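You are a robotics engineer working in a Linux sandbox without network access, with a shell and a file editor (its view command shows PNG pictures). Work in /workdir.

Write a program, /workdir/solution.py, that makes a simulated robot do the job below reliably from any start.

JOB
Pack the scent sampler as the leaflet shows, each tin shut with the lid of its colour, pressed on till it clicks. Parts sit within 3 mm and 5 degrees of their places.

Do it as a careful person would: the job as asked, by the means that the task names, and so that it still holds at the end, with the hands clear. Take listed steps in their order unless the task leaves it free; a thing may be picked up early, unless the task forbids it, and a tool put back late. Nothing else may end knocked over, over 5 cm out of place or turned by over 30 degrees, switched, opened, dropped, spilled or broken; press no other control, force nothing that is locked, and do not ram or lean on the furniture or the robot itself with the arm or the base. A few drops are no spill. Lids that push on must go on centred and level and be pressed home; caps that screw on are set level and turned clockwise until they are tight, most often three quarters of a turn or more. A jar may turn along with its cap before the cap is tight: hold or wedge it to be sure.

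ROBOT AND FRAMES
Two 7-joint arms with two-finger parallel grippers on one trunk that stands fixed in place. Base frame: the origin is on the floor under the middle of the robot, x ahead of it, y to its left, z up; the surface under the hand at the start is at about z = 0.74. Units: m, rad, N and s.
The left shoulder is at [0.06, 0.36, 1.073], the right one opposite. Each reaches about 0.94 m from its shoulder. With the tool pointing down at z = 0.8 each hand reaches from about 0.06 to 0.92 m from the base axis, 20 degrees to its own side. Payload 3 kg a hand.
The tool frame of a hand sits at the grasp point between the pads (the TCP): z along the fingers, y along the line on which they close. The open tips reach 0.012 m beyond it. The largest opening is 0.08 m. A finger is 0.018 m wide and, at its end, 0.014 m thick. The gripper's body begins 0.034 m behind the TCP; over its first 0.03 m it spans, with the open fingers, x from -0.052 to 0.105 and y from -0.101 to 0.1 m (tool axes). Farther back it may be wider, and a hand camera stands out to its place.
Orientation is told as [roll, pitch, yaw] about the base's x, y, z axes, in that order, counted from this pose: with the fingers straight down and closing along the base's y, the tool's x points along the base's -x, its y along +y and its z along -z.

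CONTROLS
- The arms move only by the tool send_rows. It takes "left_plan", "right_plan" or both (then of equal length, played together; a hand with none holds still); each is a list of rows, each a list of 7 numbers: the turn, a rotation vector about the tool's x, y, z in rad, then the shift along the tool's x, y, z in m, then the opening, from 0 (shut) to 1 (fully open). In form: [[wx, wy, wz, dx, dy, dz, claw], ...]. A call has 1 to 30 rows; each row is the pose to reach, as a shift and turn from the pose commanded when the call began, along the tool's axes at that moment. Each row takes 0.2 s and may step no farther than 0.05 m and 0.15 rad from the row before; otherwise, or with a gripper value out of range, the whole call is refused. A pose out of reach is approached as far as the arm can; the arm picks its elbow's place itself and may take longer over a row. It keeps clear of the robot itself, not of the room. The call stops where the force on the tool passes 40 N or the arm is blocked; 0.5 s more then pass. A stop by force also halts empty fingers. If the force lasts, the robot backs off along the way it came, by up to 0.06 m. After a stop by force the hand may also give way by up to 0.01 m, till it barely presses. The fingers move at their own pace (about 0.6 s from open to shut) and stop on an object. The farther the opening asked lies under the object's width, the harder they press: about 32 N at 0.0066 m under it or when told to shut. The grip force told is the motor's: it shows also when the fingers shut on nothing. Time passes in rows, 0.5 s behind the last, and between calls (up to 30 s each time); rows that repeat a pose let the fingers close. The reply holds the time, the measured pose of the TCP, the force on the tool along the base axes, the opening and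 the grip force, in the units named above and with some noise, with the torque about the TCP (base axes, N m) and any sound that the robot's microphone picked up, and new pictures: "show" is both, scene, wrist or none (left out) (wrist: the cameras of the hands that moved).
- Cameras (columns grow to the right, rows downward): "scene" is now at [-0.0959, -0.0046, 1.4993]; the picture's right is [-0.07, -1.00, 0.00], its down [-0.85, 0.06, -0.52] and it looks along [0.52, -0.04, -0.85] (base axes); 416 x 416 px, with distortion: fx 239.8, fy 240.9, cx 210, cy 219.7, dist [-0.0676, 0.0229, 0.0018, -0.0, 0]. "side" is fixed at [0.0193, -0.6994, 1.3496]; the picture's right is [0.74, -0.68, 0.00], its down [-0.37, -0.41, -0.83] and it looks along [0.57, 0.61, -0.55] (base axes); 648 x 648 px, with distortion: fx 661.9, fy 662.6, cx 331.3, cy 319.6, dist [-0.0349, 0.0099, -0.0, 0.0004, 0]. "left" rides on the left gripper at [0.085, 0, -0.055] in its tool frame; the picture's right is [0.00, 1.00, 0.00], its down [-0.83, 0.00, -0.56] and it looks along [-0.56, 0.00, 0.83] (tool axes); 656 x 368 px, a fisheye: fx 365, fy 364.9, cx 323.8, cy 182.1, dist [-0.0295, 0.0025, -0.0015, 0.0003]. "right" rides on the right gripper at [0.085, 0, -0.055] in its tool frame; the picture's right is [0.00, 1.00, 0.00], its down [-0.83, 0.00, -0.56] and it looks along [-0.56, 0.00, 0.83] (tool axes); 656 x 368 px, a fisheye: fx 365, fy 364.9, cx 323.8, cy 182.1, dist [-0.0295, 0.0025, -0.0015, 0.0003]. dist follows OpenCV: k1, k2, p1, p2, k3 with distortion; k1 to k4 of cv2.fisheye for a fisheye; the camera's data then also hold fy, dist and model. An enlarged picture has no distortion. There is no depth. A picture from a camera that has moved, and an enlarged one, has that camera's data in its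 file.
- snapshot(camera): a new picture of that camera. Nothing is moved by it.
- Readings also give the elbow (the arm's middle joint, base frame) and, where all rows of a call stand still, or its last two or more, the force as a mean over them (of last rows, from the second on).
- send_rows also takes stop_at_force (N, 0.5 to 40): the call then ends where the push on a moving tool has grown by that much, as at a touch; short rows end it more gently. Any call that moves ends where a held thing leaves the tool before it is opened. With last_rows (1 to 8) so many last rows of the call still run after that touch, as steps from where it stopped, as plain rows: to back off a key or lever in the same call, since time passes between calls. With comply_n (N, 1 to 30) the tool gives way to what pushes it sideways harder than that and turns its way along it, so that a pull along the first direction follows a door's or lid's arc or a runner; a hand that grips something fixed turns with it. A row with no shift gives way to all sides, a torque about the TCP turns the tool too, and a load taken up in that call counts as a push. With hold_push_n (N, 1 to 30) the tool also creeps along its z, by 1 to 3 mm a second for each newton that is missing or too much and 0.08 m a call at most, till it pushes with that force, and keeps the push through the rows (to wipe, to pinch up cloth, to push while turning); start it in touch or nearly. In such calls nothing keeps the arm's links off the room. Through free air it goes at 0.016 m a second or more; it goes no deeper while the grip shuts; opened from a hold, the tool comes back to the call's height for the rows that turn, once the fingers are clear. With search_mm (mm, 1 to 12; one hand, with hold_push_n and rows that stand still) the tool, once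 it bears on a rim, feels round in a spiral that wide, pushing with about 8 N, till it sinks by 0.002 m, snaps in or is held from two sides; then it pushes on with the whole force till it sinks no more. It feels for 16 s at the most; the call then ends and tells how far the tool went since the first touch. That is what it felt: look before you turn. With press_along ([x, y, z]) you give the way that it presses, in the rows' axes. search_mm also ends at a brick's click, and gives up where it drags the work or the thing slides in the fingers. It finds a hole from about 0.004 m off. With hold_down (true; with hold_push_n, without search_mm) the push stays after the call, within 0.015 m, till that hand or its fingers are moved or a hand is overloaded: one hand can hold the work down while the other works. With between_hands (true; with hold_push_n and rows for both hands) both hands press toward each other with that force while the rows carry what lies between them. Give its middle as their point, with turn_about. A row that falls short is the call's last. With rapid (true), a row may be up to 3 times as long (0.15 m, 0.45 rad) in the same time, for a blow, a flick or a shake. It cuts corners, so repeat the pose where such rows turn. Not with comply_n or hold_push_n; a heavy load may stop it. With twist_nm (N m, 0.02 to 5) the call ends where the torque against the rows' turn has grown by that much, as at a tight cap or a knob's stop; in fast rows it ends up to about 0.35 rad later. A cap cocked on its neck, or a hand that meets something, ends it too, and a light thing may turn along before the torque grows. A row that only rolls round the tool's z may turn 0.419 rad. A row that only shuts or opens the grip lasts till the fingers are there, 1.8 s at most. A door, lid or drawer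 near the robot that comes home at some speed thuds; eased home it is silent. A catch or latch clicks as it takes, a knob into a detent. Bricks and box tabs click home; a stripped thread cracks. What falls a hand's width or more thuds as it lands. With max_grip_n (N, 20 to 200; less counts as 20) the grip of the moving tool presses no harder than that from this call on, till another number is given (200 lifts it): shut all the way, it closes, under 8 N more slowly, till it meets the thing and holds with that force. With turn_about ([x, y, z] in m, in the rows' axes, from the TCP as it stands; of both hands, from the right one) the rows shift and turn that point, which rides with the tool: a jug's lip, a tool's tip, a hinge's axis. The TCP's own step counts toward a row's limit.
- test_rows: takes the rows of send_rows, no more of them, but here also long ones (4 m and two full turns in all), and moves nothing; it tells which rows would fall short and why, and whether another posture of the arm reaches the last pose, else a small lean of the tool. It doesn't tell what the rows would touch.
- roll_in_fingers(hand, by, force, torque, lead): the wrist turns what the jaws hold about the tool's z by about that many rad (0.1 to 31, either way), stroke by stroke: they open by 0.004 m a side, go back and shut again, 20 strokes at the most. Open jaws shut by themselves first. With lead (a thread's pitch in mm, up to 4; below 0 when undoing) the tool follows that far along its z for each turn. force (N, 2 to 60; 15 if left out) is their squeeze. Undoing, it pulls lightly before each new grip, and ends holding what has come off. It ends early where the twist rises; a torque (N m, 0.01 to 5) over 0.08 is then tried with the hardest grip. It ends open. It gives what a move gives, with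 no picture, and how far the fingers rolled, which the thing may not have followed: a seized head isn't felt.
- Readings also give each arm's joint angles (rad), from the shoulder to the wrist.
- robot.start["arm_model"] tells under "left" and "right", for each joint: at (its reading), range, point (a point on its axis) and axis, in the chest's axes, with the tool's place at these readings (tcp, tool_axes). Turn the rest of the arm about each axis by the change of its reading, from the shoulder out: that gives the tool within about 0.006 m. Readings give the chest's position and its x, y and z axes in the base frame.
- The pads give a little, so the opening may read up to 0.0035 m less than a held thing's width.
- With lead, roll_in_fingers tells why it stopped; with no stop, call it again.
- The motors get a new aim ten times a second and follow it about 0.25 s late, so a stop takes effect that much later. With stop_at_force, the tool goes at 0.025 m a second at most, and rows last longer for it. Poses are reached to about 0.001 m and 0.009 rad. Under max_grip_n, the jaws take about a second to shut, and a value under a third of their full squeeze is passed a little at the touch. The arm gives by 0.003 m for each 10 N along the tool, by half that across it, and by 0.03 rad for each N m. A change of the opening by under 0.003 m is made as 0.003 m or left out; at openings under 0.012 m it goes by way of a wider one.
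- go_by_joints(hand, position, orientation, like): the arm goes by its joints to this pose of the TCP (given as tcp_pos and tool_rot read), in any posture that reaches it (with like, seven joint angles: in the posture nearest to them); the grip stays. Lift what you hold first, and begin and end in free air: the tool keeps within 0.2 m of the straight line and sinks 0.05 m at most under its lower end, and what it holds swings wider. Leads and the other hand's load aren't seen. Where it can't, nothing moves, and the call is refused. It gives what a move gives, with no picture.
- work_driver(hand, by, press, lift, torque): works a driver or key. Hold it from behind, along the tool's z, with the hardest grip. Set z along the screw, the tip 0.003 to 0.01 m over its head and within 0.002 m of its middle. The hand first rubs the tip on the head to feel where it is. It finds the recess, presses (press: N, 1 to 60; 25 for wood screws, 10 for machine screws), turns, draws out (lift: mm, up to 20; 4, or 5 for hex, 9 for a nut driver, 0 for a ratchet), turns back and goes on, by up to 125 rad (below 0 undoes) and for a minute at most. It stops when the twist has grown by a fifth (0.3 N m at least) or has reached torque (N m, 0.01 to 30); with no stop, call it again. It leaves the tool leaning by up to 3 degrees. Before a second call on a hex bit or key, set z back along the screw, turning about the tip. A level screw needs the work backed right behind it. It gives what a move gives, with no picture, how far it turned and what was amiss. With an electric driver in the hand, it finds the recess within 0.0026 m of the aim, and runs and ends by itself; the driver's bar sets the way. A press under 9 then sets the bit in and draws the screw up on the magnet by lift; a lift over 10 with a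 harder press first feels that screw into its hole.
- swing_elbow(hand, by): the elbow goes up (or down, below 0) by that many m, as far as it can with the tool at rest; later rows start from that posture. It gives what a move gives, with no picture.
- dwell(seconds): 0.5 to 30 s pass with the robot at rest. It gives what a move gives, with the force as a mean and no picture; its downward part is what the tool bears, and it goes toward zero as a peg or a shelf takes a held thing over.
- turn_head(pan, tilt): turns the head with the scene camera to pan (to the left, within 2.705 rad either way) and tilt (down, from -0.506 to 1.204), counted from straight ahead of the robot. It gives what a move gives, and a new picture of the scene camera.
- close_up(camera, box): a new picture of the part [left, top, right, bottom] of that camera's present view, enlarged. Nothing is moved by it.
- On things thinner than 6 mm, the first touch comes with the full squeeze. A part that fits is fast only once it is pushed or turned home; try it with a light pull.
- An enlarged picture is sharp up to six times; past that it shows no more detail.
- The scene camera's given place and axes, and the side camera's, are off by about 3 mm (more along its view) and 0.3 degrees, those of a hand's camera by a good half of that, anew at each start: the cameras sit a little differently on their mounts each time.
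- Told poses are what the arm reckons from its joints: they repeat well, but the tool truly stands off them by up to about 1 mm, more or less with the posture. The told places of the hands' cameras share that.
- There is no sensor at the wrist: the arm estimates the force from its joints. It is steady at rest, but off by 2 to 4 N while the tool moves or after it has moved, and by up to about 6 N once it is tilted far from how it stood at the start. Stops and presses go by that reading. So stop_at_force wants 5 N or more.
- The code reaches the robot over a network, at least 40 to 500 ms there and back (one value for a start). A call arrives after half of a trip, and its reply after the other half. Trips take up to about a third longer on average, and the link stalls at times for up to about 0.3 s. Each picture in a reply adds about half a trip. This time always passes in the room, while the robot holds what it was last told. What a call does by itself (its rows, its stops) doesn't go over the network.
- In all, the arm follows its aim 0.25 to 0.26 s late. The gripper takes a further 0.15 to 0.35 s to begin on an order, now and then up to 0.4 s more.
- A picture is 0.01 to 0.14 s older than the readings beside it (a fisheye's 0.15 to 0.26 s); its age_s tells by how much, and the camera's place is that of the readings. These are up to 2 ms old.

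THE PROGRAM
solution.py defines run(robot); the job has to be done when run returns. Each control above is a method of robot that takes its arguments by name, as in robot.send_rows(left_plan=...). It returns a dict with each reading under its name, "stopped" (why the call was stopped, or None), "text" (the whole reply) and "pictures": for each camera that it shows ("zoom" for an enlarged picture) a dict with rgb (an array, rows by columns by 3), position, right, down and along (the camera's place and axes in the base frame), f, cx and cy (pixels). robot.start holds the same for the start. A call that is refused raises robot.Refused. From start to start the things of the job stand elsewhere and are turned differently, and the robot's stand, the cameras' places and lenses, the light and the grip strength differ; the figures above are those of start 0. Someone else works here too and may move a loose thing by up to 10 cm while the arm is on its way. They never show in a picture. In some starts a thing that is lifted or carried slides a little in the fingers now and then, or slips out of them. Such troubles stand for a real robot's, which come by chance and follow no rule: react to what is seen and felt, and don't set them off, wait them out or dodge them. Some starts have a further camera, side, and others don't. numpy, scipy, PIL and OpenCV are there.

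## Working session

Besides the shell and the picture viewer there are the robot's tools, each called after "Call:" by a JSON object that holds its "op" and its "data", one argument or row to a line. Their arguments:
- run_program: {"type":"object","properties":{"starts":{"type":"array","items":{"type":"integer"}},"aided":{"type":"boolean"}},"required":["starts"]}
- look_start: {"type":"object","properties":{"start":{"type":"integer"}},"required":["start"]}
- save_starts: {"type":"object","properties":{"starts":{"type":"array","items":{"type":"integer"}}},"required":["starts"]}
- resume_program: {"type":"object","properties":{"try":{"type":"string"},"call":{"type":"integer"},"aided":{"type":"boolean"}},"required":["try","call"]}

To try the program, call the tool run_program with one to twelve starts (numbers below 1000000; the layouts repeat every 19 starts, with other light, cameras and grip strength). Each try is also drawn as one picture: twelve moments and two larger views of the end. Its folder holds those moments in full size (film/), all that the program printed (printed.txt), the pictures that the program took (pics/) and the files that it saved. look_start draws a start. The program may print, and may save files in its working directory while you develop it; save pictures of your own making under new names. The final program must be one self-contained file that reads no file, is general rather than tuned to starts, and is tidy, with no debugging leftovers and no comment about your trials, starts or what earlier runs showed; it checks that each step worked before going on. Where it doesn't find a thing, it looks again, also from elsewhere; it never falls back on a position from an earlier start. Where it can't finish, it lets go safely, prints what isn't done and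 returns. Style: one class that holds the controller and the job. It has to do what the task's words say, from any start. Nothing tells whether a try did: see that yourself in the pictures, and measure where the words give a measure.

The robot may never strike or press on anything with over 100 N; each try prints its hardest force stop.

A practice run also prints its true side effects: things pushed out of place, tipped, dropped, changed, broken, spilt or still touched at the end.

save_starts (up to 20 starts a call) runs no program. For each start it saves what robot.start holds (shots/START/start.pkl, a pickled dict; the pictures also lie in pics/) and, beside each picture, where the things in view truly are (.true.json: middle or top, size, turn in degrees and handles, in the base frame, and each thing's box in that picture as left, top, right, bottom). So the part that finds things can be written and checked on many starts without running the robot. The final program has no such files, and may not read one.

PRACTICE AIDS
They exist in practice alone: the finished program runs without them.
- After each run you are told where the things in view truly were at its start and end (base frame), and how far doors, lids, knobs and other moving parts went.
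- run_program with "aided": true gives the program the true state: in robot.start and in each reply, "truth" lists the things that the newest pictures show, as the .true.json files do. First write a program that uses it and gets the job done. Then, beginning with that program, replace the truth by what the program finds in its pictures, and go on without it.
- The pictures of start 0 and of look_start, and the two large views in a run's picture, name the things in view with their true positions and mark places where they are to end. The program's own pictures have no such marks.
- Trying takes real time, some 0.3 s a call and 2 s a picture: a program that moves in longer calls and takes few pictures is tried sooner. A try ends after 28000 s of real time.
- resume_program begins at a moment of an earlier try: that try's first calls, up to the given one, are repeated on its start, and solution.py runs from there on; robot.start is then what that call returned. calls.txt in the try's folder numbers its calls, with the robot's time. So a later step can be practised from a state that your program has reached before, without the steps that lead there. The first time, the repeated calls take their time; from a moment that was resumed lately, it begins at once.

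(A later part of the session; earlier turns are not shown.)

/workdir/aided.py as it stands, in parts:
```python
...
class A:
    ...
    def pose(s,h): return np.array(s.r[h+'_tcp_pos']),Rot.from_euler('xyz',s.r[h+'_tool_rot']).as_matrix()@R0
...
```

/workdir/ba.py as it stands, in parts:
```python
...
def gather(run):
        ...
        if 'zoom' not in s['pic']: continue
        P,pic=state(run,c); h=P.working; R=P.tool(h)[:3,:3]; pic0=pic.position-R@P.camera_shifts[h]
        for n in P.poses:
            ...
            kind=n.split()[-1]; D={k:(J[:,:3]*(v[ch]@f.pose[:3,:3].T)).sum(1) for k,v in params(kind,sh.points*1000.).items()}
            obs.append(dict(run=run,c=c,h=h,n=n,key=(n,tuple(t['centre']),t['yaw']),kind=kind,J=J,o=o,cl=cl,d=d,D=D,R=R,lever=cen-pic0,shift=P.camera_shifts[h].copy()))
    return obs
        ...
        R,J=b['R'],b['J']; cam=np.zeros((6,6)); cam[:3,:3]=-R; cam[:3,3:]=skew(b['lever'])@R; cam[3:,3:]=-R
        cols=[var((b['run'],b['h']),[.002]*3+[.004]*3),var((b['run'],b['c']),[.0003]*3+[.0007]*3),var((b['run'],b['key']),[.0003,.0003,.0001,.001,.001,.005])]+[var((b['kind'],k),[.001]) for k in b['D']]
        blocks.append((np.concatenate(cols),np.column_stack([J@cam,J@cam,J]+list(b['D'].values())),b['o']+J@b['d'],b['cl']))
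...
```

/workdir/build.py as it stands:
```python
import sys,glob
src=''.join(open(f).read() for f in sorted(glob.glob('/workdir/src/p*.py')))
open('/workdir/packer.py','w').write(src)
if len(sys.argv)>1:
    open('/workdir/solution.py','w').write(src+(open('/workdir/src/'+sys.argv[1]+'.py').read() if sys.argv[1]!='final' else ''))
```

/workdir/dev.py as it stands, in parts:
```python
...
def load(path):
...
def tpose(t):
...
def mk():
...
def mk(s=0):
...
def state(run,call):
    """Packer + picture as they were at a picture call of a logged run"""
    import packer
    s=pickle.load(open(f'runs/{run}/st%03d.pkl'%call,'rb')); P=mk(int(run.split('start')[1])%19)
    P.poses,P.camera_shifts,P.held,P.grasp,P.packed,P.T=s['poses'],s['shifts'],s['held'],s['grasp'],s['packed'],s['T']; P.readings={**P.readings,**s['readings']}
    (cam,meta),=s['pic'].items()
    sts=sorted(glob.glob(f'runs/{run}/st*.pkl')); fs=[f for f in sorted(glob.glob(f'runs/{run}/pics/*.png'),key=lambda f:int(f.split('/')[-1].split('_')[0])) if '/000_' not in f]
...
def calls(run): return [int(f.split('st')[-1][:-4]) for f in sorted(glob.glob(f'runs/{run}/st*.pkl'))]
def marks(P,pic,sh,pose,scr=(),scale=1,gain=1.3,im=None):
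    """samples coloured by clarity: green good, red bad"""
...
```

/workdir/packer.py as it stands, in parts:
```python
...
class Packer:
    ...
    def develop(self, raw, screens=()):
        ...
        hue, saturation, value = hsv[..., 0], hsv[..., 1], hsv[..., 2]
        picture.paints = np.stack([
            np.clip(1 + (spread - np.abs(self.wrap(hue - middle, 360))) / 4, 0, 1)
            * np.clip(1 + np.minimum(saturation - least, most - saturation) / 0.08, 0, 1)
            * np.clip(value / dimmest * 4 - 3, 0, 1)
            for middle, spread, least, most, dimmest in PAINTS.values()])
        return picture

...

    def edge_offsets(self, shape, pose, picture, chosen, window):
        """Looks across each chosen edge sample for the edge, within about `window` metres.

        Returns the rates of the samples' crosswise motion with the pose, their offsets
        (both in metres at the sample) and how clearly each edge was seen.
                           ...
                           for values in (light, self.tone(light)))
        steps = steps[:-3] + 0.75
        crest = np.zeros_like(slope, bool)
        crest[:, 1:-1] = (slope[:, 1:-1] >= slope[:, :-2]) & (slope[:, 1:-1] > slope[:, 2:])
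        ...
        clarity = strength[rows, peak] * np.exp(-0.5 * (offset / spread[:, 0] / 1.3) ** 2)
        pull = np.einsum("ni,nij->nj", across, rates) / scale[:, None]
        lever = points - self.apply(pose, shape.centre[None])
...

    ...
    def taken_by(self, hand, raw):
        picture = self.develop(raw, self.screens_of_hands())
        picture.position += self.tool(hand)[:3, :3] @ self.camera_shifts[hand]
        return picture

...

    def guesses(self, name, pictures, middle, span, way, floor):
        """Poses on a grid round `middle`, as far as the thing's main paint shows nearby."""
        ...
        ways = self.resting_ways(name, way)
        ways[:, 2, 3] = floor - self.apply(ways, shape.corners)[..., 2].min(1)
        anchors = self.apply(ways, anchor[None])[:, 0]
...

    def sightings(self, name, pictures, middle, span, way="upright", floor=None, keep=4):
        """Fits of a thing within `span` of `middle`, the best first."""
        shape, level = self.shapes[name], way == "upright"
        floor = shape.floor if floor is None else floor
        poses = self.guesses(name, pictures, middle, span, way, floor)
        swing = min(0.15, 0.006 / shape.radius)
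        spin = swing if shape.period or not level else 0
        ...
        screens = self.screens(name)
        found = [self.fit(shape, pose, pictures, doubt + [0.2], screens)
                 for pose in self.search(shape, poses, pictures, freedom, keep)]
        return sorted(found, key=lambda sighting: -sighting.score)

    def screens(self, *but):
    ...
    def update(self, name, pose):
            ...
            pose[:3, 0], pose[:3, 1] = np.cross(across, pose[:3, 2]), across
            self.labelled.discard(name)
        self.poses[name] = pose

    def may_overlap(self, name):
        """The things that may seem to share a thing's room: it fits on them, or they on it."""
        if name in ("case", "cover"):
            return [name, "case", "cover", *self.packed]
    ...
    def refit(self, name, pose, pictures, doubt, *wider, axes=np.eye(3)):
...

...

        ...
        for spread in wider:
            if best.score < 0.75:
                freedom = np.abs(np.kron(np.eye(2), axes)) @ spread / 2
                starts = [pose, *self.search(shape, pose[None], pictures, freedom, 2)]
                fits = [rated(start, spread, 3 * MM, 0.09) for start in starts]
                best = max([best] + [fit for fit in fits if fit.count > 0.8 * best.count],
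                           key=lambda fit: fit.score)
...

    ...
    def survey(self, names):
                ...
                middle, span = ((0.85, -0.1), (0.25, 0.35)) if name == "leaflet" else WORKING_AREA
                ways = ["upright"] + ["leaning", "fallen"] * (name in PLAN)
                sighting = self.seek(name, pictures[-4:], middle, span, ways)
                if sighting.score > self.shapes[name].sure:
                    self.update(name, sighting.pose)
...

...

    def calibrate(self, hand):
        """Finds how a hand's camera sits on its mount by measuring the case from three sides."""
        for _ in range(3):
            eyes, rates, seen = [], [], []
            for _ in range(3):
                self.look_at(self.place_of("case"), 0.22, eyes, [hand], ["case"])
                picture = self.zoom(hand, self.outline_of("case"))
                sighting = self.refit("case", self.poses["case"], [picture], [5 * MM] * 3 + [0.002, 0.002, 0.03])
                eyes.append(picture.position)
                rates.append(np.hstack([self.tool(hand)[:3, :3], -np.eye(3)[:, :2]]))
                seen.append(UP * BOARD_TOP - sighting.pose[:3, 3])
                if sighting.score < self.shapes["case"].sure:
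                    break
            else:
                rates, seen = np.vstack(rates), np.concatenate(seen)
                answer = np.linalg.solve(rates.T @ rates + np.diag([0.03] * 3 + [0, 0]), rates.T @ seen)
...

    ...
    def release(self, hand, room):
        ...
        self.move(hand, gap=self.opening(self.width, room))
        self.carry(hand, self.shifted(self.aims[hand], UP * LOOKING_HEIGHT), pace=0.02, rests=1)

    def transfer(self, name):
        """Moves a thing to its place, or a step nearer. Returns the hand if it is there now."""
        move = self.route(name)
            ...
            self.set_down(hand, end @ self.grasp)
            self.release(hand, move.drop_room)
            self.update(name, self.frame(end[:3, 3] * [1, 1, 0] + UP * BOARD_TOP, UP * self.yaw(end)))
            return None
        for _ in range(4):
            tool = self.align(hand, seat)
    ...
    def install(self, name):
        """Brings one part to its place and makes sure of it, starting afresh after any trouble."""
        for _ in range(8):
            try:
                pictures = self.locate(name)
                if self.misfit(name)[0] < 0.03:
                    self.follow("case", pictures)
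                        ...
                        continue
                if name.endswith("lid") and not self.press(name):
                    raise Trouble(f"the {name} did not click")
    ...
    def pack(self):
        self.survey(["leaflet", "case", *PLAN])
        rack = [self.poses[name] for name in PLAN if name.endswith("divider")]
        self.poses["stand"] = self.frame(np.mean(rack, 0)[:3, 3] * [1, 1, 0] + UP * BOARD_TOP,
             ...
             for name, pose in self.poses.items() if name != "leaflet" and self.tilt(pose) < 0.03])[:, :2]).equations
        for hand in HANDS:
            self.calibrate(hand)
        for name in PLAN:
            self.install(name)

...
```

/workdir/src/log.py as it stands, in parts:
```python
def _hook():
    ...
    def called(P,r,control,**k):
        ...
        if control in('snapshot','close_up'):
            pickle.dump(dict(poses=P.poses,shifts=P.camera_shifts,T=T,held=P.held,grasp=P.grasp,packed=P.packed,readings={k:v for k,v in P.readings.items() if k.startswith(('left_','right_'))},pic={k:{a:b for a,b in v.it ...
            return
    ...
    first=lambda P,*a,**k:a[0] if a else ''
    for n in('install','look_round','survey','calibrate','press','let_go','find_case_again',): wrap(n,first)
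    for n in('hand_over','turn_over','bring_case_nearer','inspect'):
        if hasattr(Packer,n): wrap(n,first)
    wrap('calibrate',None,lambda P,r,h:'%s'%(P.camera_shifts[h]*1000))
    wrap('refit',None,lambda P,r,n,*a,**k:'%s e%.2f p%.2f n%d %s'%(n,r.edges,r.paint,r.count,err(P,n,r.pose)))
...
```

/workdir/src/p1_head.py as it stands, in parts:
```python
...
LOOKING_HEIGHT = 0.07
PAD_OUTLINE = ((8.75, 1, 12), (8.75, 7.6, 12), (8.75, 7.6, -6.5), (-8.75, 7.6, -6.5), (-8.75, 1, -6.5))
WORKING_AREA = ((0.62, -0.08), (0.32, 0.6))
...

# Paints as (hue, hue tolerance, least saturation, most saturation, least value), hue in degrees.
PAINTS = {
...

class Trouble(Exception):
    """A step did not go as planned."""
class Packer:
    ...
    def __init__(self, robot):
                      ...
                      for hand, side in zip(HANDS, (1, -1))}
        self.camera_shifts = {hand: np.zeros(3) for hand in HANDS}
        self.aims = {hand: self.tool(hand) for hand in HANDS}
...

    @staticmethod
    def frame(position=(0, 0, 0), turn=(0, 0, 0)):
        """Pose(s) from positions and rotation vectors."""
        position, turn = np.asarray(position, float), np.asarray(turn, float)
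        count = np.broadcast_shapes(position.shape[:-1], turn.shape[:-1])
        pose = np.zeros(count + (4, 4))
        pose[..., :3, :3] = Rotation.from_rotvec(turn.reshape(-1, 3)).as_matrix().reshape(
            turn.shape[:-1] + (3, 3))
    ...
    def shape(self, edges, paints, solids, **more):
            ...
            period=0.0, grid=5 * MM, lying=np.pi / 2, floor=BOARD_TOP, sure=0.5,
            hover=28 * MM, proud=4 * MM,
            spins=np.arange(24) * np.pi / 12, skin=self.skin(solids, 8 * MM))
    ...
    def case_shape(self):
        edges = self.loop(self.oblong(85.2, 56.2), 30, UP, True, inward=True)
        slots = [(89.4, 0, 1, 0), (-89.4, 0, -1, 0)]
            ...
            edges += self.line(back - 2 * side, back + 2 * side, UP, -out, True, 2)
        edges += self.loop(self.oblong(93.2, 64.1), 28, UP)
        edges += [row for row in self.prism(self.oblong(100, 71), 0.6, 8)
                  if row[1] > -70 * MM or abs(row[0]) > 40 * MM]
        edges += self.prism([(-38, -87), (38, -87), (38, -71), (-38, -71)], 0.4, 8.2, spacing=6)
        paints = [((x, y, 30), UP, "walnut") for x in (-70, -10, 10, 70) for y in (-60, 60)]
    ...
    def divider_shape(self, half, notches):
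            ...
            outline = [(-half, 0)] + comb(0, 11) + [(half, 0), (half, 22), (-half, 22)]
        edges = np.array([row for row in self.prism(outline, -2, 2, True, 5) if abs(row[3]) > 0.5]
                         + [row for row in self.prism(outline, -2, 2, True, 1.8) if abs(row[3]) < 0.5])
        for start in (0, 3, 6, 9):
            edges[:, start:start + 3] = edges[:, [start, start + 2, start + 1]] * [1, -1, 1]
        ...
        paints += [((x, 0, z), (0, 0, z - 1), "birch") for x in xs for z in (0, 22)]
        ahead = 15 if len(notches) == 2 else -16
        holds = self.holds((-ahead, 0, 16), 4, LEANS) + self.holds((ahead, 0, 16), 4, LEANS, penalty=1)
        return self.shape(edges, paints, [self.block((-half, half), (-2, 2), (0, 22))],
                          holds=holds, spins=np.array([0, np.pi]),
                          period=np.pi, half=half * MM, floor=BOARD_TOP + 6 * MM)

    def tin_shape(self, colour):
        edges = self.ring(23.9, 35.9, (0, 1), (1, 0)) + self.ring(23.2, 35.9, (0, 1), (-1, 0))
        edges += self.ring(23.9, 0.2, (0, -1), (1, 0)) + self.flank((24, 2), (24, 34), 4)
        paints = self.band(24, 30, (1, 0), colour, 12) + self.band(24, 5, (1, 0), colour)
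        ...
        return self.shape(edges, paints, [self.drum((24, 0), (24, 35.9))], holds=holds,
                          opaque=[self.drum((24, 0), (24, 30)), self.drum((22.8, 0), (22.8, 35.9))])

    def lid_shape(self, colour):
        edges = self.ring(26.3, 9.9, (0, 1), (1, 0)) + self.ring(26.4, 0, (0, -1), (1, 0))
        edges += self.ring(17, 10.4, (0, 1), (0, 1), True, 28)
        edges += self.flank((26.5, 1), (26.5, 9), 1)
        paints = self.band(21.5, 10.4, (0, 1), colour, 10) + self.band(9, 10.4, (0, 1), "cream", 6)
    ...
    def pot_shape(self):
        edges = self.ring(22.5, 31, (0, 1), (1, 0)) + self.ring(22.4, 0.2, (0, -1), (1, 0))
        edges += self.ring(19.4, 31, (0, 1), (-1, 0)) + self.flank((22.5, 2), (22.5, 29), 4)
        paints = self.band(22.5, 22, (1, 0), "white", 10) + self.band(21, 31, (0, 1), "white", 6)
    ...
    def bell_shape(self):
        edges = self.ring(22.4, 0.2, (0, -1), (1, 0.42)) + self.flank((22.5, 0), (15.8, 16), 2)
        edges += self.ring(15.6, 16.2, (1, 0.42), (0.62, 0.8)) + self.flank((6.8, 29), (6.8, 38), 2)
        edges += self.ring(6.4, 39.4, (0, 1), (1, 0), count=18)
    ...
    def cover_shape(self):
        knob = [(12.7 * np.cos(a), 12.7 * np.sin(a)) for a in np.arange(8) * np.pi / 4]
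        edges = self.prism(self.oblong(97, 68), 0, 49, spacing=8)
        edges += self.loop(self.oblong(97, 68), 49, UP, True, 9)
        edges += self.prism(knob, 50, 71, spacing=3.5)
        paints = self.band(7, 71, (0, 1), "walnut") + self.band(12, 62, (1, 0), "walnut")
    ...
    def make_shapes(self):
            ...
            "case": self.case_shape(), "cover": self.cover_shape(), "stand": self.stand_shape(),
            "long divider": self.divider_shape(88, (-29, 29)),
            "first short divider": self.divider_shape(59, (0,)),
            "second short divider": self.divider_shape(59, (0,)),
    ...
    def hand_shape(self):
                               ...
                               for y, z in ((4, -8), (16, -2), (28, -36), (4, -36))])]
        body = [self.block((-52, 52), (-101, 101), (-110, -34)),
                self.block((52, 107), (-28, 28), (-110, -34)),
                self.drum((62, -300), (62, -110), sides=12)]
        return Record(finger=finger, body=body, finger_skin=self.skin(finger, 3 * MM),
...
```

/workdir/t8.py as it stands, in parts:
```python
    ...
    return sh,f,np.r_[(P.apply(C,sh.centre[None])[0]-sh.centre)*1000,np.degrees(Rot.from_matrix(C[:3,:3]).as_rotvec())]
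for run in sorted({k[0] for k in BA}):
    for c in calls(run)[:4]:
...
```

View /workdir/v/a.png

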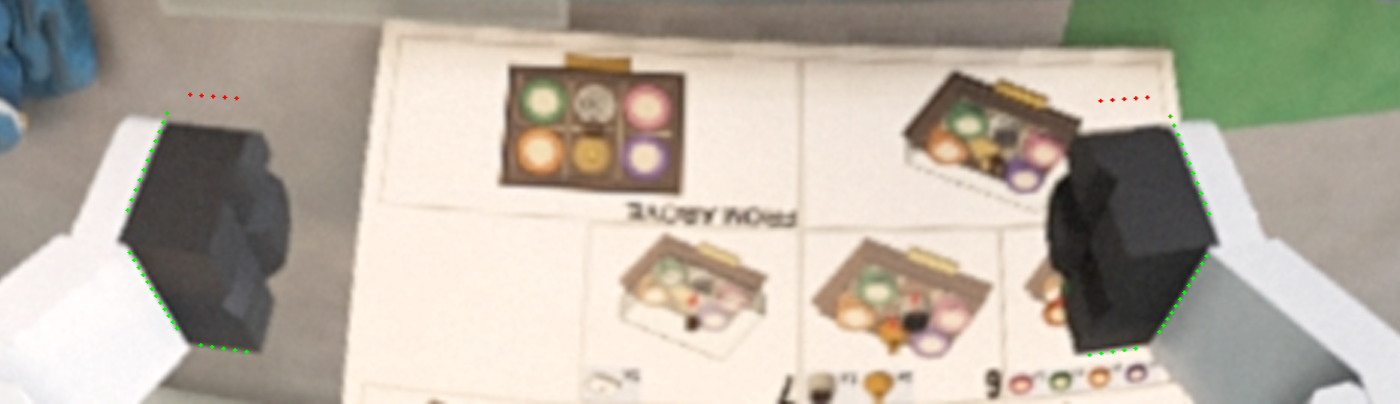

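```bash
cd /workdir; python - <<'E'
from ed import *
rep('PAD_OUTLINE = ((8.75, 1, 12), (8.75, 7.6, 12), (8.75, 7.6, -6.5), (-8.75, 7.6, -6.5), (-8.75, 1, -6.5))','PAD_OUTLINE = ((8.75, 3, 10.8), (8.75, 9.67, 10.8), (8.75, 9.67, -4.37), (-10.84, 9.67, -4.37), (-10.84, 3, -4.37))')
E
python build.py; cat > t9.py <<'E'
exec(open('t8.py').read().split('for run in sorted')[0])
rows=[]; tips=[]
for s in range(19):
    P=mk(s)
    for h in('left','right'):
        pic=P.lenses[h]; sh,f,x=cal(P,pic,h); rows.append(np.r_[x,f.edges,f.paint])
        ch=np.flatnonzero(sh.points[:,2]>0.0107); J,o,cl=P.edge_offsets(sh,f.pose,pic,ch,0.001); tips.append(np.median(o/(J[:,:3]@f.pose[:3,2])))
rows=np.array(rows); print(rows.mean(0),rows.std(0),'tip',np.median(tips)*1000); print(rows[:,[0,1,2,6]].T)
E
python t9.py
```

```text
[ 0.02 -0.04 -0.4  -0.01 -0.    0.01  0.88  0.97] [1.53 1.42 1.67 0.03 0.   0.02 0.01 0.  ] tip -0.9099906137129733
[[ 2.97  0.14 -1.12  2.18  0.46  0.1   0.55  0.25 -0.15  0.28  2.57 -1.91  0.96 -1.38  0.24 -1.26 -0.1  -0.35 -0.71 -0.52  1.26  1.39 -3.42 -0.05  0.64  0.42 -2.17 -1.89  1.08 -1.13 -1.52  1.36
  -1.75  2.49 -0.85 -2.63  1.3   2.95]
 [-1.29  0.72  1.11  1.3  -2.21  1.87  0.21  0.23 -0.68 -1.51  0.48 -0.1  -3.12  1.88  2.14 -2.28 -1.33  1.62  0.2  -0.17  0.1   3.49 -0.34 -2.98 -0.09 -0.84 -0.66  0.46 -1.53 -0.38 -0.59  1.93
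  -0.64  0.42  0.65 -0.06 -0.97  1.35]
 [-1.39 -0.33 -0.76 -1.37  0.7  -0.97  0.24 -0.6  -0.97 -1.94 -0.2   2.39 -0.8  -0.66 -3.88  0.52 -1.68 -2.16  0.53 -0.87 -1.31  0.4   0.9   0.25 -0.6   0.13  2.19  2.07  2.37 -1.59  0.35 -2.73
   2.56 -1.91  1.54 -0.28  0.13 -5.47]
 [ 0.87  0.88  0.87  0.89  0.9   0.85  0.89  0.89  0.84  0.87  0.88  0.9   0.87  0.85  0.88  0.87  0.87  0.87  0.87  0.89  0.89  0.91  0.88  0.89  0.88  0.88  0.89  0.89  0.89  0.87  0.86  0.88
   0.89  0.89  0.9   0.87  0.87  0.88]]
```

```bash
cd /workdir; cat t6.py; python - <<'E'
from ed import *
rep('PAD_OUTLINE = ((8.75, 3, 10.8), (8.75, 9.67, 10.8), (8.75, 9.67, -4.37), (-10.84, 9.67, -4.37), (-10.84, 3, -4.37))',
    'PAD_OUTLINE = ((8.75, 3, 9.9), (8.75, 9.67, 9.9), (8.75, 9.67, -4.37), (-10.84, 9.67, -4.37),\n               (-10.84, 3, -4.37))')
# dimensions
rep('self.oblong(85.2, 56.2)','self.oblong(85.1, 56.2)'); rep('self.oblong(93.2, 64.1), 28,','self.oblong(93.05, 63.9), 27.8,')
rep('self.oblong(100, 71), 0.6, 8)','self.oblong(99.9, 70.9), 0.8, 7.3)')
rep('''self.prism([(-38, -87), (38, -87), (38, -71), (-38, -71)], 0.4, 8.2, spacing=6)''','''self.prism([(x, y - 78.9) for x, y in self.oblong(37.8, 8)], 0.4, 7.6, spacing=6)''')
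rep('self.divider_shape(88,','self.divider_shape(87.7,'); rep('self.divider_shape(59,','self.divider_shape(58.7,',2)
rep('''self.ring(23.9, 35.9, (0, 1), (1, 0)) + self.ring(23.2, 35.9, (0, 1), (-1, 0))''','''self.ring(23.9, 35.5, (0, 1), (1, 0)) + self.ring(23.2, 35.8, (0, 1), (-1, 0))''')
rep('''self.ring(23.9, 0.2, (0, -1), (1, 0)) + self.flank((24, 2), (24, 34), 4)''','''self.ring(24, 0.8, (0, -1), (1, 0)) + self.flank((24.1, 2), (24.1, 34), 4)''')
rep('''self.ring(26.3, 9.9, (0, 1), (1, 0)) + self.ring(26.4, 0, (0, -1), (1, 0))''','''self.ring(26.5, 9.6, (0, 1), (1, 0)) + self.ring(26.6, 0, (0, -1), (1, 0))''')
rep('self.ring(17, 10.4,','self.ring(17, 10.6,'); rep('self.flank((26.5, 1), (26.5, 9), 1)','self.flank((26.6, 1), (26.6, 9), 1)')
rep('''self.ring(22.5, 31, (0, 1), (1, 0)) + self.ring(22.4, 0.2, (0, -1), (1, 0))''','''self.ring(22.5, 31.6, (0, 1), (1, 0)) + self.ring(22.45, 1, (0, -1), (1, 0))''')
rep('self.ring(19.4, 31,','self.ring(19.4, 31.6,'); rep('self.ring(15.6, 16.2,','self.ring(15.7, 15.6,'); rep('self.ring(22.4, 0.2, (0, -1), (1, 0.42))','self.ring(22.5, 0.2, (0, -1), (1, 0.42))')
rep('''        knob = [(12.7 * np.cos(a), 12.7 * np.sin(a)) for a in np.arange(8) * np.pi / 4]
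        edges = self.prism(self.oblong(97, 68), 0, 49, spacing=8)
        edges += self.loop(self.oblong(97, 68), 49, UP, True, 9)
''','''        knob = [(12.3 * np.cos(a), 12.3 * np.sin(a)) for a in np.arange(8) * np.pi / 4]
        edges = self.prism(self.oblong(96.8, 67.8), 0, 47, spacing=8)
        edges += self.loop(self.oblong(96.8, 67.8), 47, UP, True, 9)
''')
# divider samples and holds
rep('''        edges = np.array([row for row in self.prism(outline, -2, 2, True, 5) if abs(row[3]) > 0.5]
                         + [row for row in self.prism(outline, -2, 2, True, 1.8) if abs(row[3]) < 0.5])
''','''        rows = [row for row in self.prism(outline, -2, 2, True, 5) if abs(row[3]) > 0.5]
        rows += [row for row in self.prism(outline, -2, 2, True, 1.8) if abs(row[4]) > 0.5]
        edges = np.array(rows + [row for row in self.prism(outline, -1, 1, True, 0.4)
                                 if abs(row[5]) > 0.5])
''')
rep('''        ahead = 15 if len(notches) == 2 else -16
        holds = self.holds((-ahead, 0, 16), 4, LEANS) + self.holds((ahead, 0, 16), 4, LEANS, penalty=1)
''','''        bites = {-15: 0, 15: 1.5, -45: 1, 45: 2.5} if len(notches) == 2 else {16: 0, -16: 1, -38: 2}
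        holds = [hold for x, penalty in bites.items()
                 for hold in self.holds((x, 0, 16), 4, LEANS, penalty=penalty)]
''')
rep('''                          period=np.pi, half=half * MM, floor''','''                          period=np.pi, slides=True, sure=0.58, floor''')
rep('''hover=28 * MM, proud=4 * MM,''','''hover=28 * MM, proud=4 * MM, slides=False,''')
rep('''        body = [self.block((-52, 52), (-101, 101), (-110, -34)),
                self.block((52, 107), (-28, 28), (-110, -34)),
''','''        body = [self.block((-33, 33), (-101, 101), (-110, -34)),
                self.block((-52, 107), (-30, 30), (-110, -34)),
''')
# paints that bleach in the glare
rep('''        picture.paints = np.stack([
            np.clip(1 + (spread - np.abs(self.wrap(hue - middle, 360))) / 4, 0, 1)
            * np.clip(1 + np.minimum(saturation - least, most - saturation) / 0.08, 0, 1)
            * np.clip(value / dimmest * 4 - 3, 0, 1)
            for middle, spread, least, most, dimmest in PAINTS.values()])
''','''        picture.paints = np.stack([np.max([
            np.clip(1 + (spread - np.abs(self.wrap(hue - middle, 360))) / 4, 0, 1)
            * np.clip(1 + np.minimum(saturation - least, most - saturation) / 0.08, 0, 1)
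            * np.clip(value / dimmest * 4 - 3, 0, 1)
            for middle, spread, least, most, dimmest in looks], 0) for looks in PAINTS.values()])
''')
span('# Paints as (hue','class Trouble','''# How each paint may look: (hue, hue tolerance, least and most saturation, least value).
PAINTS = {
    "purple": [(275, 25, 0.30, 1.0, 0.05)],
    "orange": [(26, 11, 0.62, 1.0, 0.36)],
    "green": [(122, 28, 0.35, 1.0, 0.05)],
    "pink": [(348, 15, 0.33, 0.8, 0.25)],
    "cream": [(40, 180, 0.0, 0.46, 0.52)],
    "white": [(40, 180, 0.0, 0.42, 0.36)],
    "plain": [(40, 180, 0.0, 0.36, 0.02)],
    "red": [(6, 13, 0.48, 1.0, 0.10)],
    "brass": [(43, 14, 0.50, 1.0, 0.12)],
    "walnut": [(18, 8, 0.40, 0.85, 0.05)],
    "birch": [(39, 10, 0.28, 0.70, 0.25), (50, 20, 0.0, 0.5, 0.96)],
}


''')
# calibration on the pads
method('calibrate','''    def calibrate(self, hand):
        """Finds how a hand's camera sits on its mount from where it sees the open fingers."""
        for attempt in range(4):
            if attempt or self.gap(hand) < 0.07:
                self.travel(hand, self.shifted(self.parks[hand], [0.05 * attempt, 0, 0]), WIDEST_GAP)
            picture, tool, pads = self.glance(hand), self.tool(hand), self.pads_shape(self.gap(hand))
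            picture.screens = []
            best = max((self.fit(pads, pose, [picture], [4 * MM] * 3 + [0.002] * 3, window=MM)
                        for pose in self.search(pads, tool[None], [picture], [3 * MM] * 3 + [0] * 3)),
                       key=lambda sighting: sighting.edges, default=Record(edges=0))
            if best.edges > 0.7:
                self.camera_errors[hand] = np.linalg.inv(best.pose) @ tool
                return
        raise Trouble(f"the {hand} camera does not show the fingers")
''')
rep('''        picture.position += self.tool(hand)[:3, :3] @ self.camera_shifts[hand]
''','''        error = self.tool(hand) @ self.camera_errors[hand] @ np.linalg.inv(self.tool(hand))
        picture.position = self.apply(error, picture.position[None])[0]
        picture.axes = error[:3, :3] @ picture.axes
''')
rep('self.camera_shifts = {hand: np.zeros(3) for hand in HANDS}','self.camera_errors = {hand: np.eye(4) for hand in HANDS}')
rep('''        for hand in HANDS:
            self.calibrate(hand)
''','')
rep('''        self.survey(["leaflet", "case", *PLAN])
''','''        for hand in HANDS:
            self.calibrate(hand)
        self.survey(["leaflet", "case", *PLAN])
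''')
# sliding and rating
rep('''        found = [self.fit(shape, pose, pictures, doubt + [0.2], screens)
                 for pose in self.search(shape, poses, pictures, freedom, keep)]
        return sorted(found, key=lambda sighting: -sighting.score)
''','''        for pose in self.search(shape, poses, pictures, freedom, keep):
            if shape.slides:
                pose = self.slid(shape, self.fit(shape, pose, pictures, doubt + [0.2], screens).pose, pictures)
            sighting = self.fit(shape, pose, pictures, doubt + [0.2], screens)
            apart = [self.fit(shape, sighting.pose, [picture], [MM] * 3 + [0.003] * 3, screens, MM)
                     for picture in pictures]
            sighting.score = np.average([fit.score for fit in apart],
                                        weights=[fit.count + 1e-6 for fit in apart])
            yield sighting

    def slid(self, shape, pose, pictures):
        """A slat's pose moved along its length to where its ends and notches show best."""
        poses = pose @ self.frame(np.arange(-50, 51)[:, None] * [MM, 0, 0])
        return poses[np.argmax(sum(self.edge_match(shape, poses, picture, 1)[0] for picture in pictures))]
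''')
rep('''"""Fits of a thing within `span` of `middle`, the best first."""''','''"""Fits of a thing within `span` of `middle`, each rated picture by picture."""''')
rep('''            if best.score < 0.75:
''','''            if best.score < 0.8:
''')
rep('''                fits = [rated(start, spread, 3 * MM, 0.09) for start in starts]
''','''                if shape.slides:
                    starts.append(self.slid(shape, best.pose, pictures))
                fits = [rated(start, spread, 3 * MM, 0.06) for start in starts]
''')
rep('''                    self.labelled.discard(name)
                    self.update(name, sighting.pose)

    def survey''','''                    self.labelled.discard(name)
                    self.update(name, sighting.pose)
                elif there.score < 0.4 * shape.sure:
                    self.lost.add(name)

    def survey''')
rep('''                ways = ["upright"] + ["leaning", "fallen"] * (name in PLAN)
                sighting = self.seek(name, pictures[-4:], middle, span, ways)
''','''                ways = ["upright", "leaning", "fallen"][:1 if name not in PLAN else 2 + (len(pictures) > 4)]
                sighting = self.seek(name, pictures[-4:], middle, span, ways)
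''')
span('''                pictures = self.locate(name)
                if self.misfit''','''                if name.endswith("lid") and not self.press''','''                for other in sorted(self.lost - {name}):
                    self.look_round(other)
                pictures = self.locate(name)
                if self.misfit(name)[0] < 0.03:
                    self.follow_case(pictures)
                if self.lost:
                    continue
                if not self.is_in_place(name):
                    if name.endswith("tin") and name not in self.labelled and self.tilt(self.poses[name]) < 0.12:
                        self.read_label(name, pictures)
                    self.transfer(name)
                    continue
''')
rep('for _ in range(8):\n            try:','for _ in range(12):\n            try:')
rep('''"""Moves a thing to its place, or a step nearer. Returns the hand if it is there now."""''','''"""Moves a thing to its place, or a step nearer."""''')
rep('''UP * self.yaw(end)))
            return None
''','''UP * self.yaw(end)))
            return
''')
rep('''                self.release(hand, move.drop_room)
                return hand
''','''                self.release(hand, move.drop_room)
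                return
''')
rep('''UP * LOOKING_HEIGHT), pace=0.02, rests=1)''','''UP * 0.045), pace=0.015)''')
s=open('src/log.py').read().replace('shifts=P.camera_shifts','shifts=P.camera_errors').replace("'%s'%(P.camera_shifts[h]*1000)","'%s'%(P.camera_errors[h][:3,3]*1000)"); open('src/log.py','w').write(s)
s=open('dev.py').read().replace("P.poses,P.camera_shifts,P.held","P.poses,P.camera_errors,P.held").replace("""    (cam,meta),=s['pic']""","""    P.camera_errors={h:(e if e.ndim==2 else padcal(run,h)) for h,e in P.camera_errors.items()}
    (cam,meta),=s['pic']""")
s+='''
_pc={}
def padcal(run,h):
    if (run,h) not in _pc:
        _pc[run,h]=np.eye(4); o=[k for k in('left','right') if k!=h][0]; had=(run,o) in _pc; _pc.setdefault((run,o),np.eye(4))
        P,pic=state(run,calls(run)[0 if h=='left' else 2]); P.glance=lambda h:pic; P.calibrate(h); _pc[run,h]=P.camera_errors[h]
        if not had: del _pc[run,o]
    return _pc[run,h]
'''
open('dev.py','w').write(s)
s=open('ba.py').read().replace("pic0=pic.position-R@P.camera_shifts[h]","pic0=pic.position.copy()").replace("shift=P.camera_shifts[h].copy()","shift=P.camera_errors[h][:3,3].copy()").replace("[.002]*3+[.004]*3","[.0005]*3+[.003]*3"); open('ba.py','w').write(s)
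E
python build.py
```

```text
from dev import *
import sys,time,packer
run=sys.argv[1]; cs=calls(run)[:4]; pics=[state(run,c)[1] for c in cs]; P,_=state(run,cs[-1]); P.poses={}; P.lost=set(['leaflet','case',*packer.PLAN]); out=[]
t=time.time()
for n in ['leaflet','case',*packer.PLAN]:
    r=P.seek(n,pics,*(((0.85,-0.1),(0.25,0.35)) if n=='leaflet' else packer.WORKING_AREA),['upright']+['leaning']*(n in packer.PLAN))
    if r.score>P.shapes[n].sure: P.update(n,r.pose); P.lost.discard(n)
    out.append('%s %.2f %s'%(n[:2]+n.split()[-1][0],r.score,np.round(r.pose[:3,3]*1000).astype(int) if r.score else ''))
print(' | '.join(out),'%.0fs'%(time.time()-t))
```

```bash
cd /workdir; python - <<'E'
from ed import *
rep('''                for other in sorted(self.lost - {name}):
                    self.look_round(other)
                pictures = self.locate(name)
''','''                pictures = self.locate(name)
''')
rep('''                if self.lost:
                    continue
''','''                for other in sorted(self.lost):
                    self.look_round(other)
''')
E
python build.py; cat > t6.py <<'E'
from dev import *
import sys,time,packer
NM={'case':'sampler case','cover':'case cover','first short divider':'short divider','second short divider':'short divider','leaflet':'sampler leaflet'}
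for run in sys.argv[1:]:
    k=0 if run<'016' else 2
    cs=calls(run)[k:k+4]; pics=[state(run,c)[1] for c in cs]; P,_=state(run,cs[-1]); P.poses={}; P.lost=set(['leaflet','case',*packer.PLAN]); out=[]
    t=time.time()
    for n in ['leaflet','case',*packer.PLAN]:
        r=P.seek(n,pics,*(((0.85,-0.1),(0.25,0.35)) if n=='leaflet' else packer.WORKING_AREA),['upright']+['leaning']*(n in packer.PLAN)); e=''
        if r.score>P.shapes[n].sure:
            P.update(n,r.pose); P.lost.discard(n)
            if NM.get(n,n) in P.T: e=min(np.linalg.norm((P.place_of(n)-u['centre'])[:2]) for u in P.T[NM.get(n,n)]); e='/%.1f'%(e*1000)+('t%.0f'%np.degrees(P.tilt(r.pose)) if P.tilt(r.pose)>0.01 else '')
        out.append('%s %.0f%s'%(n[:2]+n.split()[-1][0],r.score*100,e))
    print(run,' '.join(out),'%.0fs'%(time.time()-t),flush=True)
E
export OMP_NUM_THREADS=1 OPENBLAS_NUM_THREADS=1; (python t6.py 014_start26 015_start20 015_start21 > v/1.txt 2>&1 &  python t6.py 015_start22 015_start25 > v/2.txt 2>&1; wait); cat v/1.txt v/2.txt
```

```text
014_start26 lel 76 cac 75/0.7 lod 79/1.1 fid 92/0.2 sed 89/1.4 put 62/1.1 ort 63/1.3 grt 61/135.2t27 pit 58/1.3 pul 75/1.6 orl 78/1.5 grl 44 pil 80/1.5 map 82/1.3 snb 71/0.9 coc 63/1.6 35s
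015_start20 lel 78 cac 69/1.5 lod 78/1.0 fid 91/0.8 sed 90/1.1 put 48 ort 49 grt 58/0.5 pit 53/0.1 pul 78/2.8 orl 82/2.4 grl 80/1.0 pil 81/2.5 map 81/1.0 snb 67/1.1 coc 65/1.5t5 41s
015_start21 lel 81 cac 81/1.5 lod 75/0.9 fid 86/3.7 sed 71/0.4 put 56/2.6t26 ort 65/1.9 grt 69/1.4 pit 61/2.1 pul 80/0.9 orl 81/0.7 grl 81/1.6 pil 81/0.7 map 88/1.0 snb 71/0.8 coc 59/1.2 32s
015_start22 lel 81/0.9 cac 79/1.3 lod 92/1.8 fid 89/2.0 sed 74/2.1 put 60/0.5 ort 57/3.3 grt 66/1.2 pit 57/0.4 pul 81/2.0 orl 84/2.2 grl 84/0.9 pil 83/1.6 map 86/0.4 snb 75/1.0 coc 75/1.9 34s
015_start25 lel 86 cac 72/1.0 lod 76/1.0 fid 84/1.4t18 sed 80/5.1t9 put 71/2.1 ort 58/0.4 grt 62/0.5 pit 58/0.2 pul 80/0.7 orl 77/0.5 grl 80/0.7 pil 76/0.6 map 83/0.7 snb 71/0.7 coc 52/2.3 47s
```

```bash
cd /workdir; cat > t7.py <<'E'
from dev import *
ims=[]
for run,k,names in (('015_start20',0,['purple tin','orange tin','pink tin']),('014_start26',1,['green tin','pink tin','orange tin'])):
    P,pic=state(run,calls(run)[k]); P.T=pickle.load(open(f'runs/{run}/st010.pkl','rb'))['T']
    for n in names+['cover'][:0]:
        sh=P.shapes[n]; f=P.fit(sh,tpose(P.T[n][0]),[pic],[.003,.003,.001,.003,.003,1e-6]); im=marks(P,pic,sh,f.pose,(),6)
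        u,v=(P.project(pic,P.apply(f.pose,sh.centre[None]))[0]*6).astype(int); ims.append(cv2.getRectSubPix(im,(400,400),(int(u),int(v)))); print(n,round(f.edges,2),round(f.paint,2),round(pic.grain,3))
mont(ims,'v/a.png',3,scale=1)
E
python t7.py
```

```text
purple tin 0.51 0.83 0.066
orange tin 0.7 0.17 0.066
pink tin 0.5 0.69 0.066
green tin 0.56 0.8 0.039
pink tin 0.63 0.8 0.039
orange tin 0.65 0.94 0.039
```

View /workdir/v/a.png

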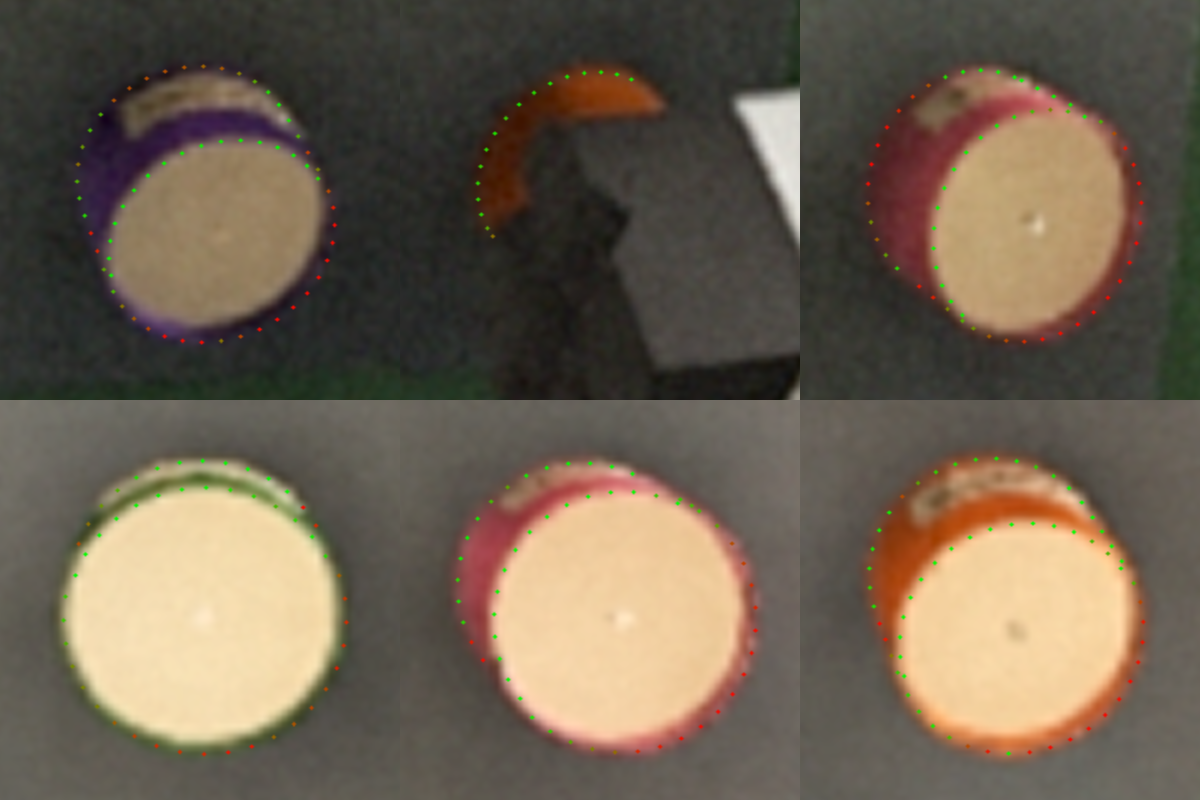

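```bash
cd /workdir; python - <<'E'
from ed import *
span('''        steps = steps[:-3] + 0.75
''','''        pull = np.einsum(''','''        steps, rows = steps[:-3] + 0.75, np.arange(len(points))
        strength = contrast ** 2 / (contrast ** 2 + picture.grain ** 2)
        merit = self.crests(contrast) * strength * contrast ** 0.5 * np.exp(-0.5 * (steps / spread) ** 2)
        peak = merit.argmax(1)
        clarity = strength[rows, peak] * (merit.max(1) > 0)
        exact = self.crests(slope) * slope * (np.abs(steps - steps[peak, None]) < 1.6)
        values = np.where(exact.any(1, keepdims=True), slope, contrast)
        peak = np.clip(np.where(exact.any(1), exact.argmax(1), peak), 1, len(steps) - 2)
        before, top, after = values[rows, peak - 1], values[rows, peak], values[rows, peak + 1]
        offset = steps[peak] + np.clip(0.25 * (after - before) / (2 * top - before - after + 1e-9),
                                       -0.25, 0.25)
        clarity *= np.exp(-0.5 * (offset / spread[:, 0] / 1.3) ** 2)
''')
rep('''    def edge_offsets(''','''    @staticmethod
    def crests(profiles):
        """Marks the local maxima in each row."""
        inner = profiles[:, 1:-1]
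        return np.pad((inner >= profiles[:, :-2]) & (inner > profiles[:, 2:]), ((0, 0), (1, 1)))

    def edge_offsets(''')
rep('''        Returns the rates of the samples' crosswise motion''','''        Edges are picked by contrast and placed by the light, which blur does not shift.
        Returns the rates of the samples' crosswise motion''')
rep('''        edges += self.ring(24, 0.8, (0, -1), (1, 0)) + self.flank((24.1, 2), (24.1, 34), 4)
''','''        edges += self.ring(24, 0.8, (0, -1), (1, 0)) + self.flank((24.1, 2), (24.1, 34), 4)
        edges += self.ring(23.1, 31, (-1, 0), (-1, 0), True)
''')
rep('''opaque=[self.drum((24, 0), (24, 30)), self.drum((22.8, 0), (22.8, 35.9))])''','''opaque=[self.drum((24, 0), (24, 30.5))])''')
E
python build.py; cat > t10.py <<'E'
from dev import *
for run in('014_start26','015_start20'):
  for c in calls(run):
    s=pickle.load(open(f'runs/{run}/st%03d.pkl'%c,'rb'))
    if 'zoom' not in s['pic'] or not (105<c<190 if run<'015' else 150<c<260): continue
    P,pic=state(run,c); o=[]
    for n in P.poses:
        if not n.endswith('tin') or n==P.held or n not in P.T: continue
        sh=P.shapes[n]; pose=tpose(P.T[n][0])
        if len(P.visible_edges(sh,pose,pic,P.screens(n)))<70: continue
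        f=P.fit(sh,pose,[pic],[.003,.003,.001,.003,.003,1e-6]); ch=P.visible_edges(sh,f.pose,pic,()); ch=ch[np.abs(sh.points[ch,2]-0.031)<1e-5]
        J,off,cl=P.edge_offsets(sh,f.pose,pic,ch,0.002); k=np.abs(J[:,2])>0.3
        if k.sum()>4: print(run,c,n,'%.2f'%f.edges,'wax dz %.1f'%(np.median(off[k]/J[k,2])*1000),'err',np.round((f.pose-pose)[:3,3]*1000,1))
E
python t7.py; python t10.py
```

```text
purple tin 0.62 0.83 0.066
orange tin 0.72 0.17 0.066
pink tin 0.7 0.67 0.066
green tin 0.7 0.8 0.039
pink tin 0.73 0.8 0.039
orange tin 0.8 0.94 0.039
014_start26 109 purple tin 0.80 wax dz -1.2 err [ 1.1 -0.9 -0.4]
014_start26 115 purple tin 0.88 wax dz -0.9 err [ 0.8 -0.6 -0.7]
014_start26 117 purple tin 0.84 wax dz -1.0 err [ 0.  -0.9 -0.8]
014_start26 130 purple tin 0.82 wax dz -0.9 err [-0.3  1.6 -0.7]
014_start26 134 orange tin 0.87 wax dz -1.0 err [ 0.7  1.1 -0.6]
014_start26 137 orange tin 0.88 wax dz -0.9 err [-0.3 -1.1 -0.7]
014_start26 140 orange tin 0.84 wax dz -1.0 err [ 0.8  0.7 -0.4]
014_start26 153 orange tin 0.80 wax dz -1.0 err [ 0.9  0.2 -0.7]
014_start26 157 green tin 0.87 wax dz -1.0 err [ 1.2  0.4 -0.6]
014_start26 160 green tin 0.85 wax dz -1.0 err [-1.1  1.3 -0.6]
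014_start26 163 green tin 0.84 wax dz -1.0 err [ 0.9  0.5 -0.2]
014_start26 176 green tin 0.83 wax dz -0.7 err [ 0.5  0.7 -0.7]
014_start26 180 pink tin 0.87 wax dz -1.0 err [ 0.9  1.  -0.3]
014_start26 183 pink tin 0.87 wax dz -1.0 err [-0.1 -1.1 -0.8]
014_start26 186 pink tin 0.83 wax dz -1.1 err [ 0.6  0.8 -0.1]
015_start20 159 purple tin 0.81 wax dz -1.2 err [0.5 1.3 0.1]
015_start20 165 purple tin 0.86 wax dz -0.9 err [ 1.2 -0.4 -0.4]
015_start20 167 purple tin 0.84 wax dz -1.0 err [ 0.3  0.7 -0.2]
015_start20 204 purple tin 0.86 wax dz -0.9 err [ 1.4  0.7 -0.3]
015_start20 207 purple tin 0.87 wax dz -0.8 err [-0.1  0.4 -0.6]
015_start20 210 purple tin 0.84 wax dz -1.0 err [ 1.1  1.1 -0.1]
015_start20 247 purple tin 0.87 wax dz -0.9 err [ 1.2  0.  -0.2]
015_start20 250 purple tin 0.86 wax dz -0.8 err [-0.3 -0.3 -0.7]
015_start20 253 purple tin 0.84 wax dz -1.0 err [ 0.5  0.5 -0.2]
```

```bash
cd /workdir; python - <<'E'
from ed import *
rep('self.ring(23.1, 31, (-1, 0)','self.ring(23.1, 30, (-1, 0)'); rep('(24, 30.5))])','(24, 30))])')
E
python build.py; export OMP_NUM_THREADS=1 OPENBLAS_NUM_THREADS=1; (python t6.py 014_start26 015_start20 015_start21 > v/1.txt 2>&1 &  python t6.py 015_start22 015_start25 > v/2.txt 2>&1; wait); cat v/1.txt v/2.txt
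```

```text
014_start26 lel 76 cac 74/0.7 lod 79/1.1 fid 88/0.4t11 sed 83/7.8t7 put 72/1.4 ort 77/1.5 grt 69/1.1 pit 75/1.4 pul 75/1.7 orl 84/1.6 grl 83/2.4 pil 85/1.7 map 84/1.3 snb 77/1.1 coc 64/1.5 42s
015_start20 lel 78 cac 72/1.7 lod 78/1.0 fid 91/0.8 sed 88/1.1 put 68/0.9 ort 59/1.4 grt 66/0.8 pit 73/0.2 pul 79/2.8 orl 85/2.4 grl 82/1.0 pil 85/2.5 map 83/1.0 snb 75/1.2 coc 66/1.7t6 41s
015_start21 lel 81 cac 78/1.5 lod 80/0.9 fid 87/3.6 sed 73/0.4 put 68/3.0t26 ort 77/2.0 grt 76/1.5 pit 74/2.1 pul 80/0.9 orl 85/0.8 grl 83/1.6 pil 85/0.7 map 89/1.0 snb 73/0.9 coc 60/1.2 33s
015_start22 lel 79/1.0 cac 77/1.4 lod 92/1.7 fid 87/2.0 sed 75/2.2 put 71/0.3 ort 74/0.6 grt 74/0.7 pit 75/0.8 pul 82/2.0 orl 86/2.3 grl 86/0.9 pil 85/1.8 map 88/0.7 snb 79/1.1 coc 75/1.9 29s
015_start25 lel 86 cac 69/1.0 lod 78/1.1 fid 75/1.2 sed 74/1.5 put 76/0.7 ort 80/0.5 grt 70/0.3 pit 76/0.4 pul 82/0.8 orl 81/0.5 grl 82/0.7 pil 80/0.6 map 85/0.7 snb 72/0.7 coc 52/2.3 32s
```

```bash
cd /workdir; python - <<'E'
from ed import *
rep('''way="upright", floor=None, keep=4):''','''way):''')
rep('''        floor = shape.floor if floor is None else floor
        poses = self.guesses(name, pictures, middle, span, way, floor)
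''','''        poses = self.guesses(name, pictures, middle, span, way)
''')
rep('''def guesses(self, name, pictures, middle, span, way, floor):''','''def guesses(self, name, pictures, middle, span, way):''')
rep('''        ways[:, 2, 3] = floor - self.apply(''','''        ways[:, 2, 3] = (BOARD_TOP if way == "fallen" else shape.floor) - self.apply(''')
rep('self.search(shape, poses, pictures, freedom, keep):','self.search(shape, poses, pictures, freedom, 8 if shape.slides else 4):')
E
python build.py; cat > t11.py <<'E'
from dev import *
import sys,packer
rng=np.random.default_rng(1)
for run in sys.argv[1:]:
  seen=set()
  for c in calls(run):
    s=pickle.load(open(f'runs/{run}/st%03d.pkl'%c,'rb'))
    if 'zoom' not in s['pic'] or not s['held'] or s['held'] in seen or s['held'][:3] in('ora','gre'): continue
    seen.add(s['held']); P,pic=state(run,c); n=P.held; sh=P.shapes[n]; h=P.working; t=P.tool(h)
    last=[]; old=P.refit
    def rf(*a,**k): r=old(*a,**k); last.append(r); return r
    P.refit=rf; p0=P.poses[n]; P.weigh_up(h,[pic]); ref=last[-1].pose; o=['%.2f'%last[-1].score,str(np.round((ref-p0)[:3,3]*1000,1))]
    for dx,dz,pitch in((2,0,0),(0,3,0),(-5,0,0),(0,8,0),(0,0,3),(0,0,-8),(3,4,12),(0,0,-20)):
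        P.poses[n]=t@P.frame(np.array([dx,0,-dz])*.001,[0,np.radians(pitch),0])@np.linalg.inv(t)@ref
        try:
            P.weigh_up(h,[pic]); e=np.abs(P.apply(last[-1].pose,sh.corners)-P.apply(ref,sh.corners)); e=e.max() if sh.period else max(np.abs((last[-1].pose-ref)[:3,3]).max(),np.linalg.norm(np.cross(last[-1].pose[:3,2],ref[:3,2]))*0.025); o.append('%.1f/%.0f'%(e*1000,last[-1].score*100))
        except packer.Trouble: o.append('T')
    print(c,n[:12],*o,flush=True)
E
python t11.py 014_start26
```

```text
50 long divider 0.88 [ 1.5 -1.  -0.2] 0.1/88 3.2/85 0.3/82 9.3/81 0.3/82 0.4/82 18.5/77 0.4/82
72 first short  0.86 [-1.6 -0.9 -0.3] 0.1/86 2.9/85 0.3/81 7.9/77 0.5/81 0.3/81 20.2/61 11.4/76
100 second short 0.86 [-2.  -0.5 -0.2] 0.0/86 2.9/85 2.0/81 1.0/81 0.7/81 1.9/81 2.0/81 0.4/81
124 purple tin 0.85 [-1.2 -0.9 -1. ] 0.4/90 0.8/86 0.5/91 6.7/59 0.8/86 0.8/86 0.8/86 4.3/54
193 pink tin 0.81 [ 0.  -0.1 -0.9] 0.4/86 0.8/81 0.6/86 6.7/59 0.8/81 0.8/81 0.8/81 4.6/53
215 purple lid 0.85 [-1.   0.5 -1. ] 0.5/91 0.8/85 0.6/91 0.8/84 1.3/82 0.8/86 0.8/86 3.6/59
305 pink lid 0.86 [-0.5  0.9 -1. ] 0.4/90 0.8/84 0.5/90 0.8/85 1.3/80 0.8/85 0.7/85 2.0/61
331 match pot 0.85 [-0.6  0.7 -0.5] 0.2/87 0.9/82 0.4/87 0.9/74 0.8/82 0.9/82 0.8/82 0.8/81
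352 snuffer bell 0.81 [ 1.1 -0.1  0. ] 0.1/87 0.2/81 0.1/87 0.1/81 1.3/82 0.0/81 0.1/81 8.8/48
378 cover 0.49 [ 2.  -0.8  1.3] 4.3/55 4.6/57 5.0/54 8.3/61 7.4/59 12.8/41 27.8/34 46.5/27
```

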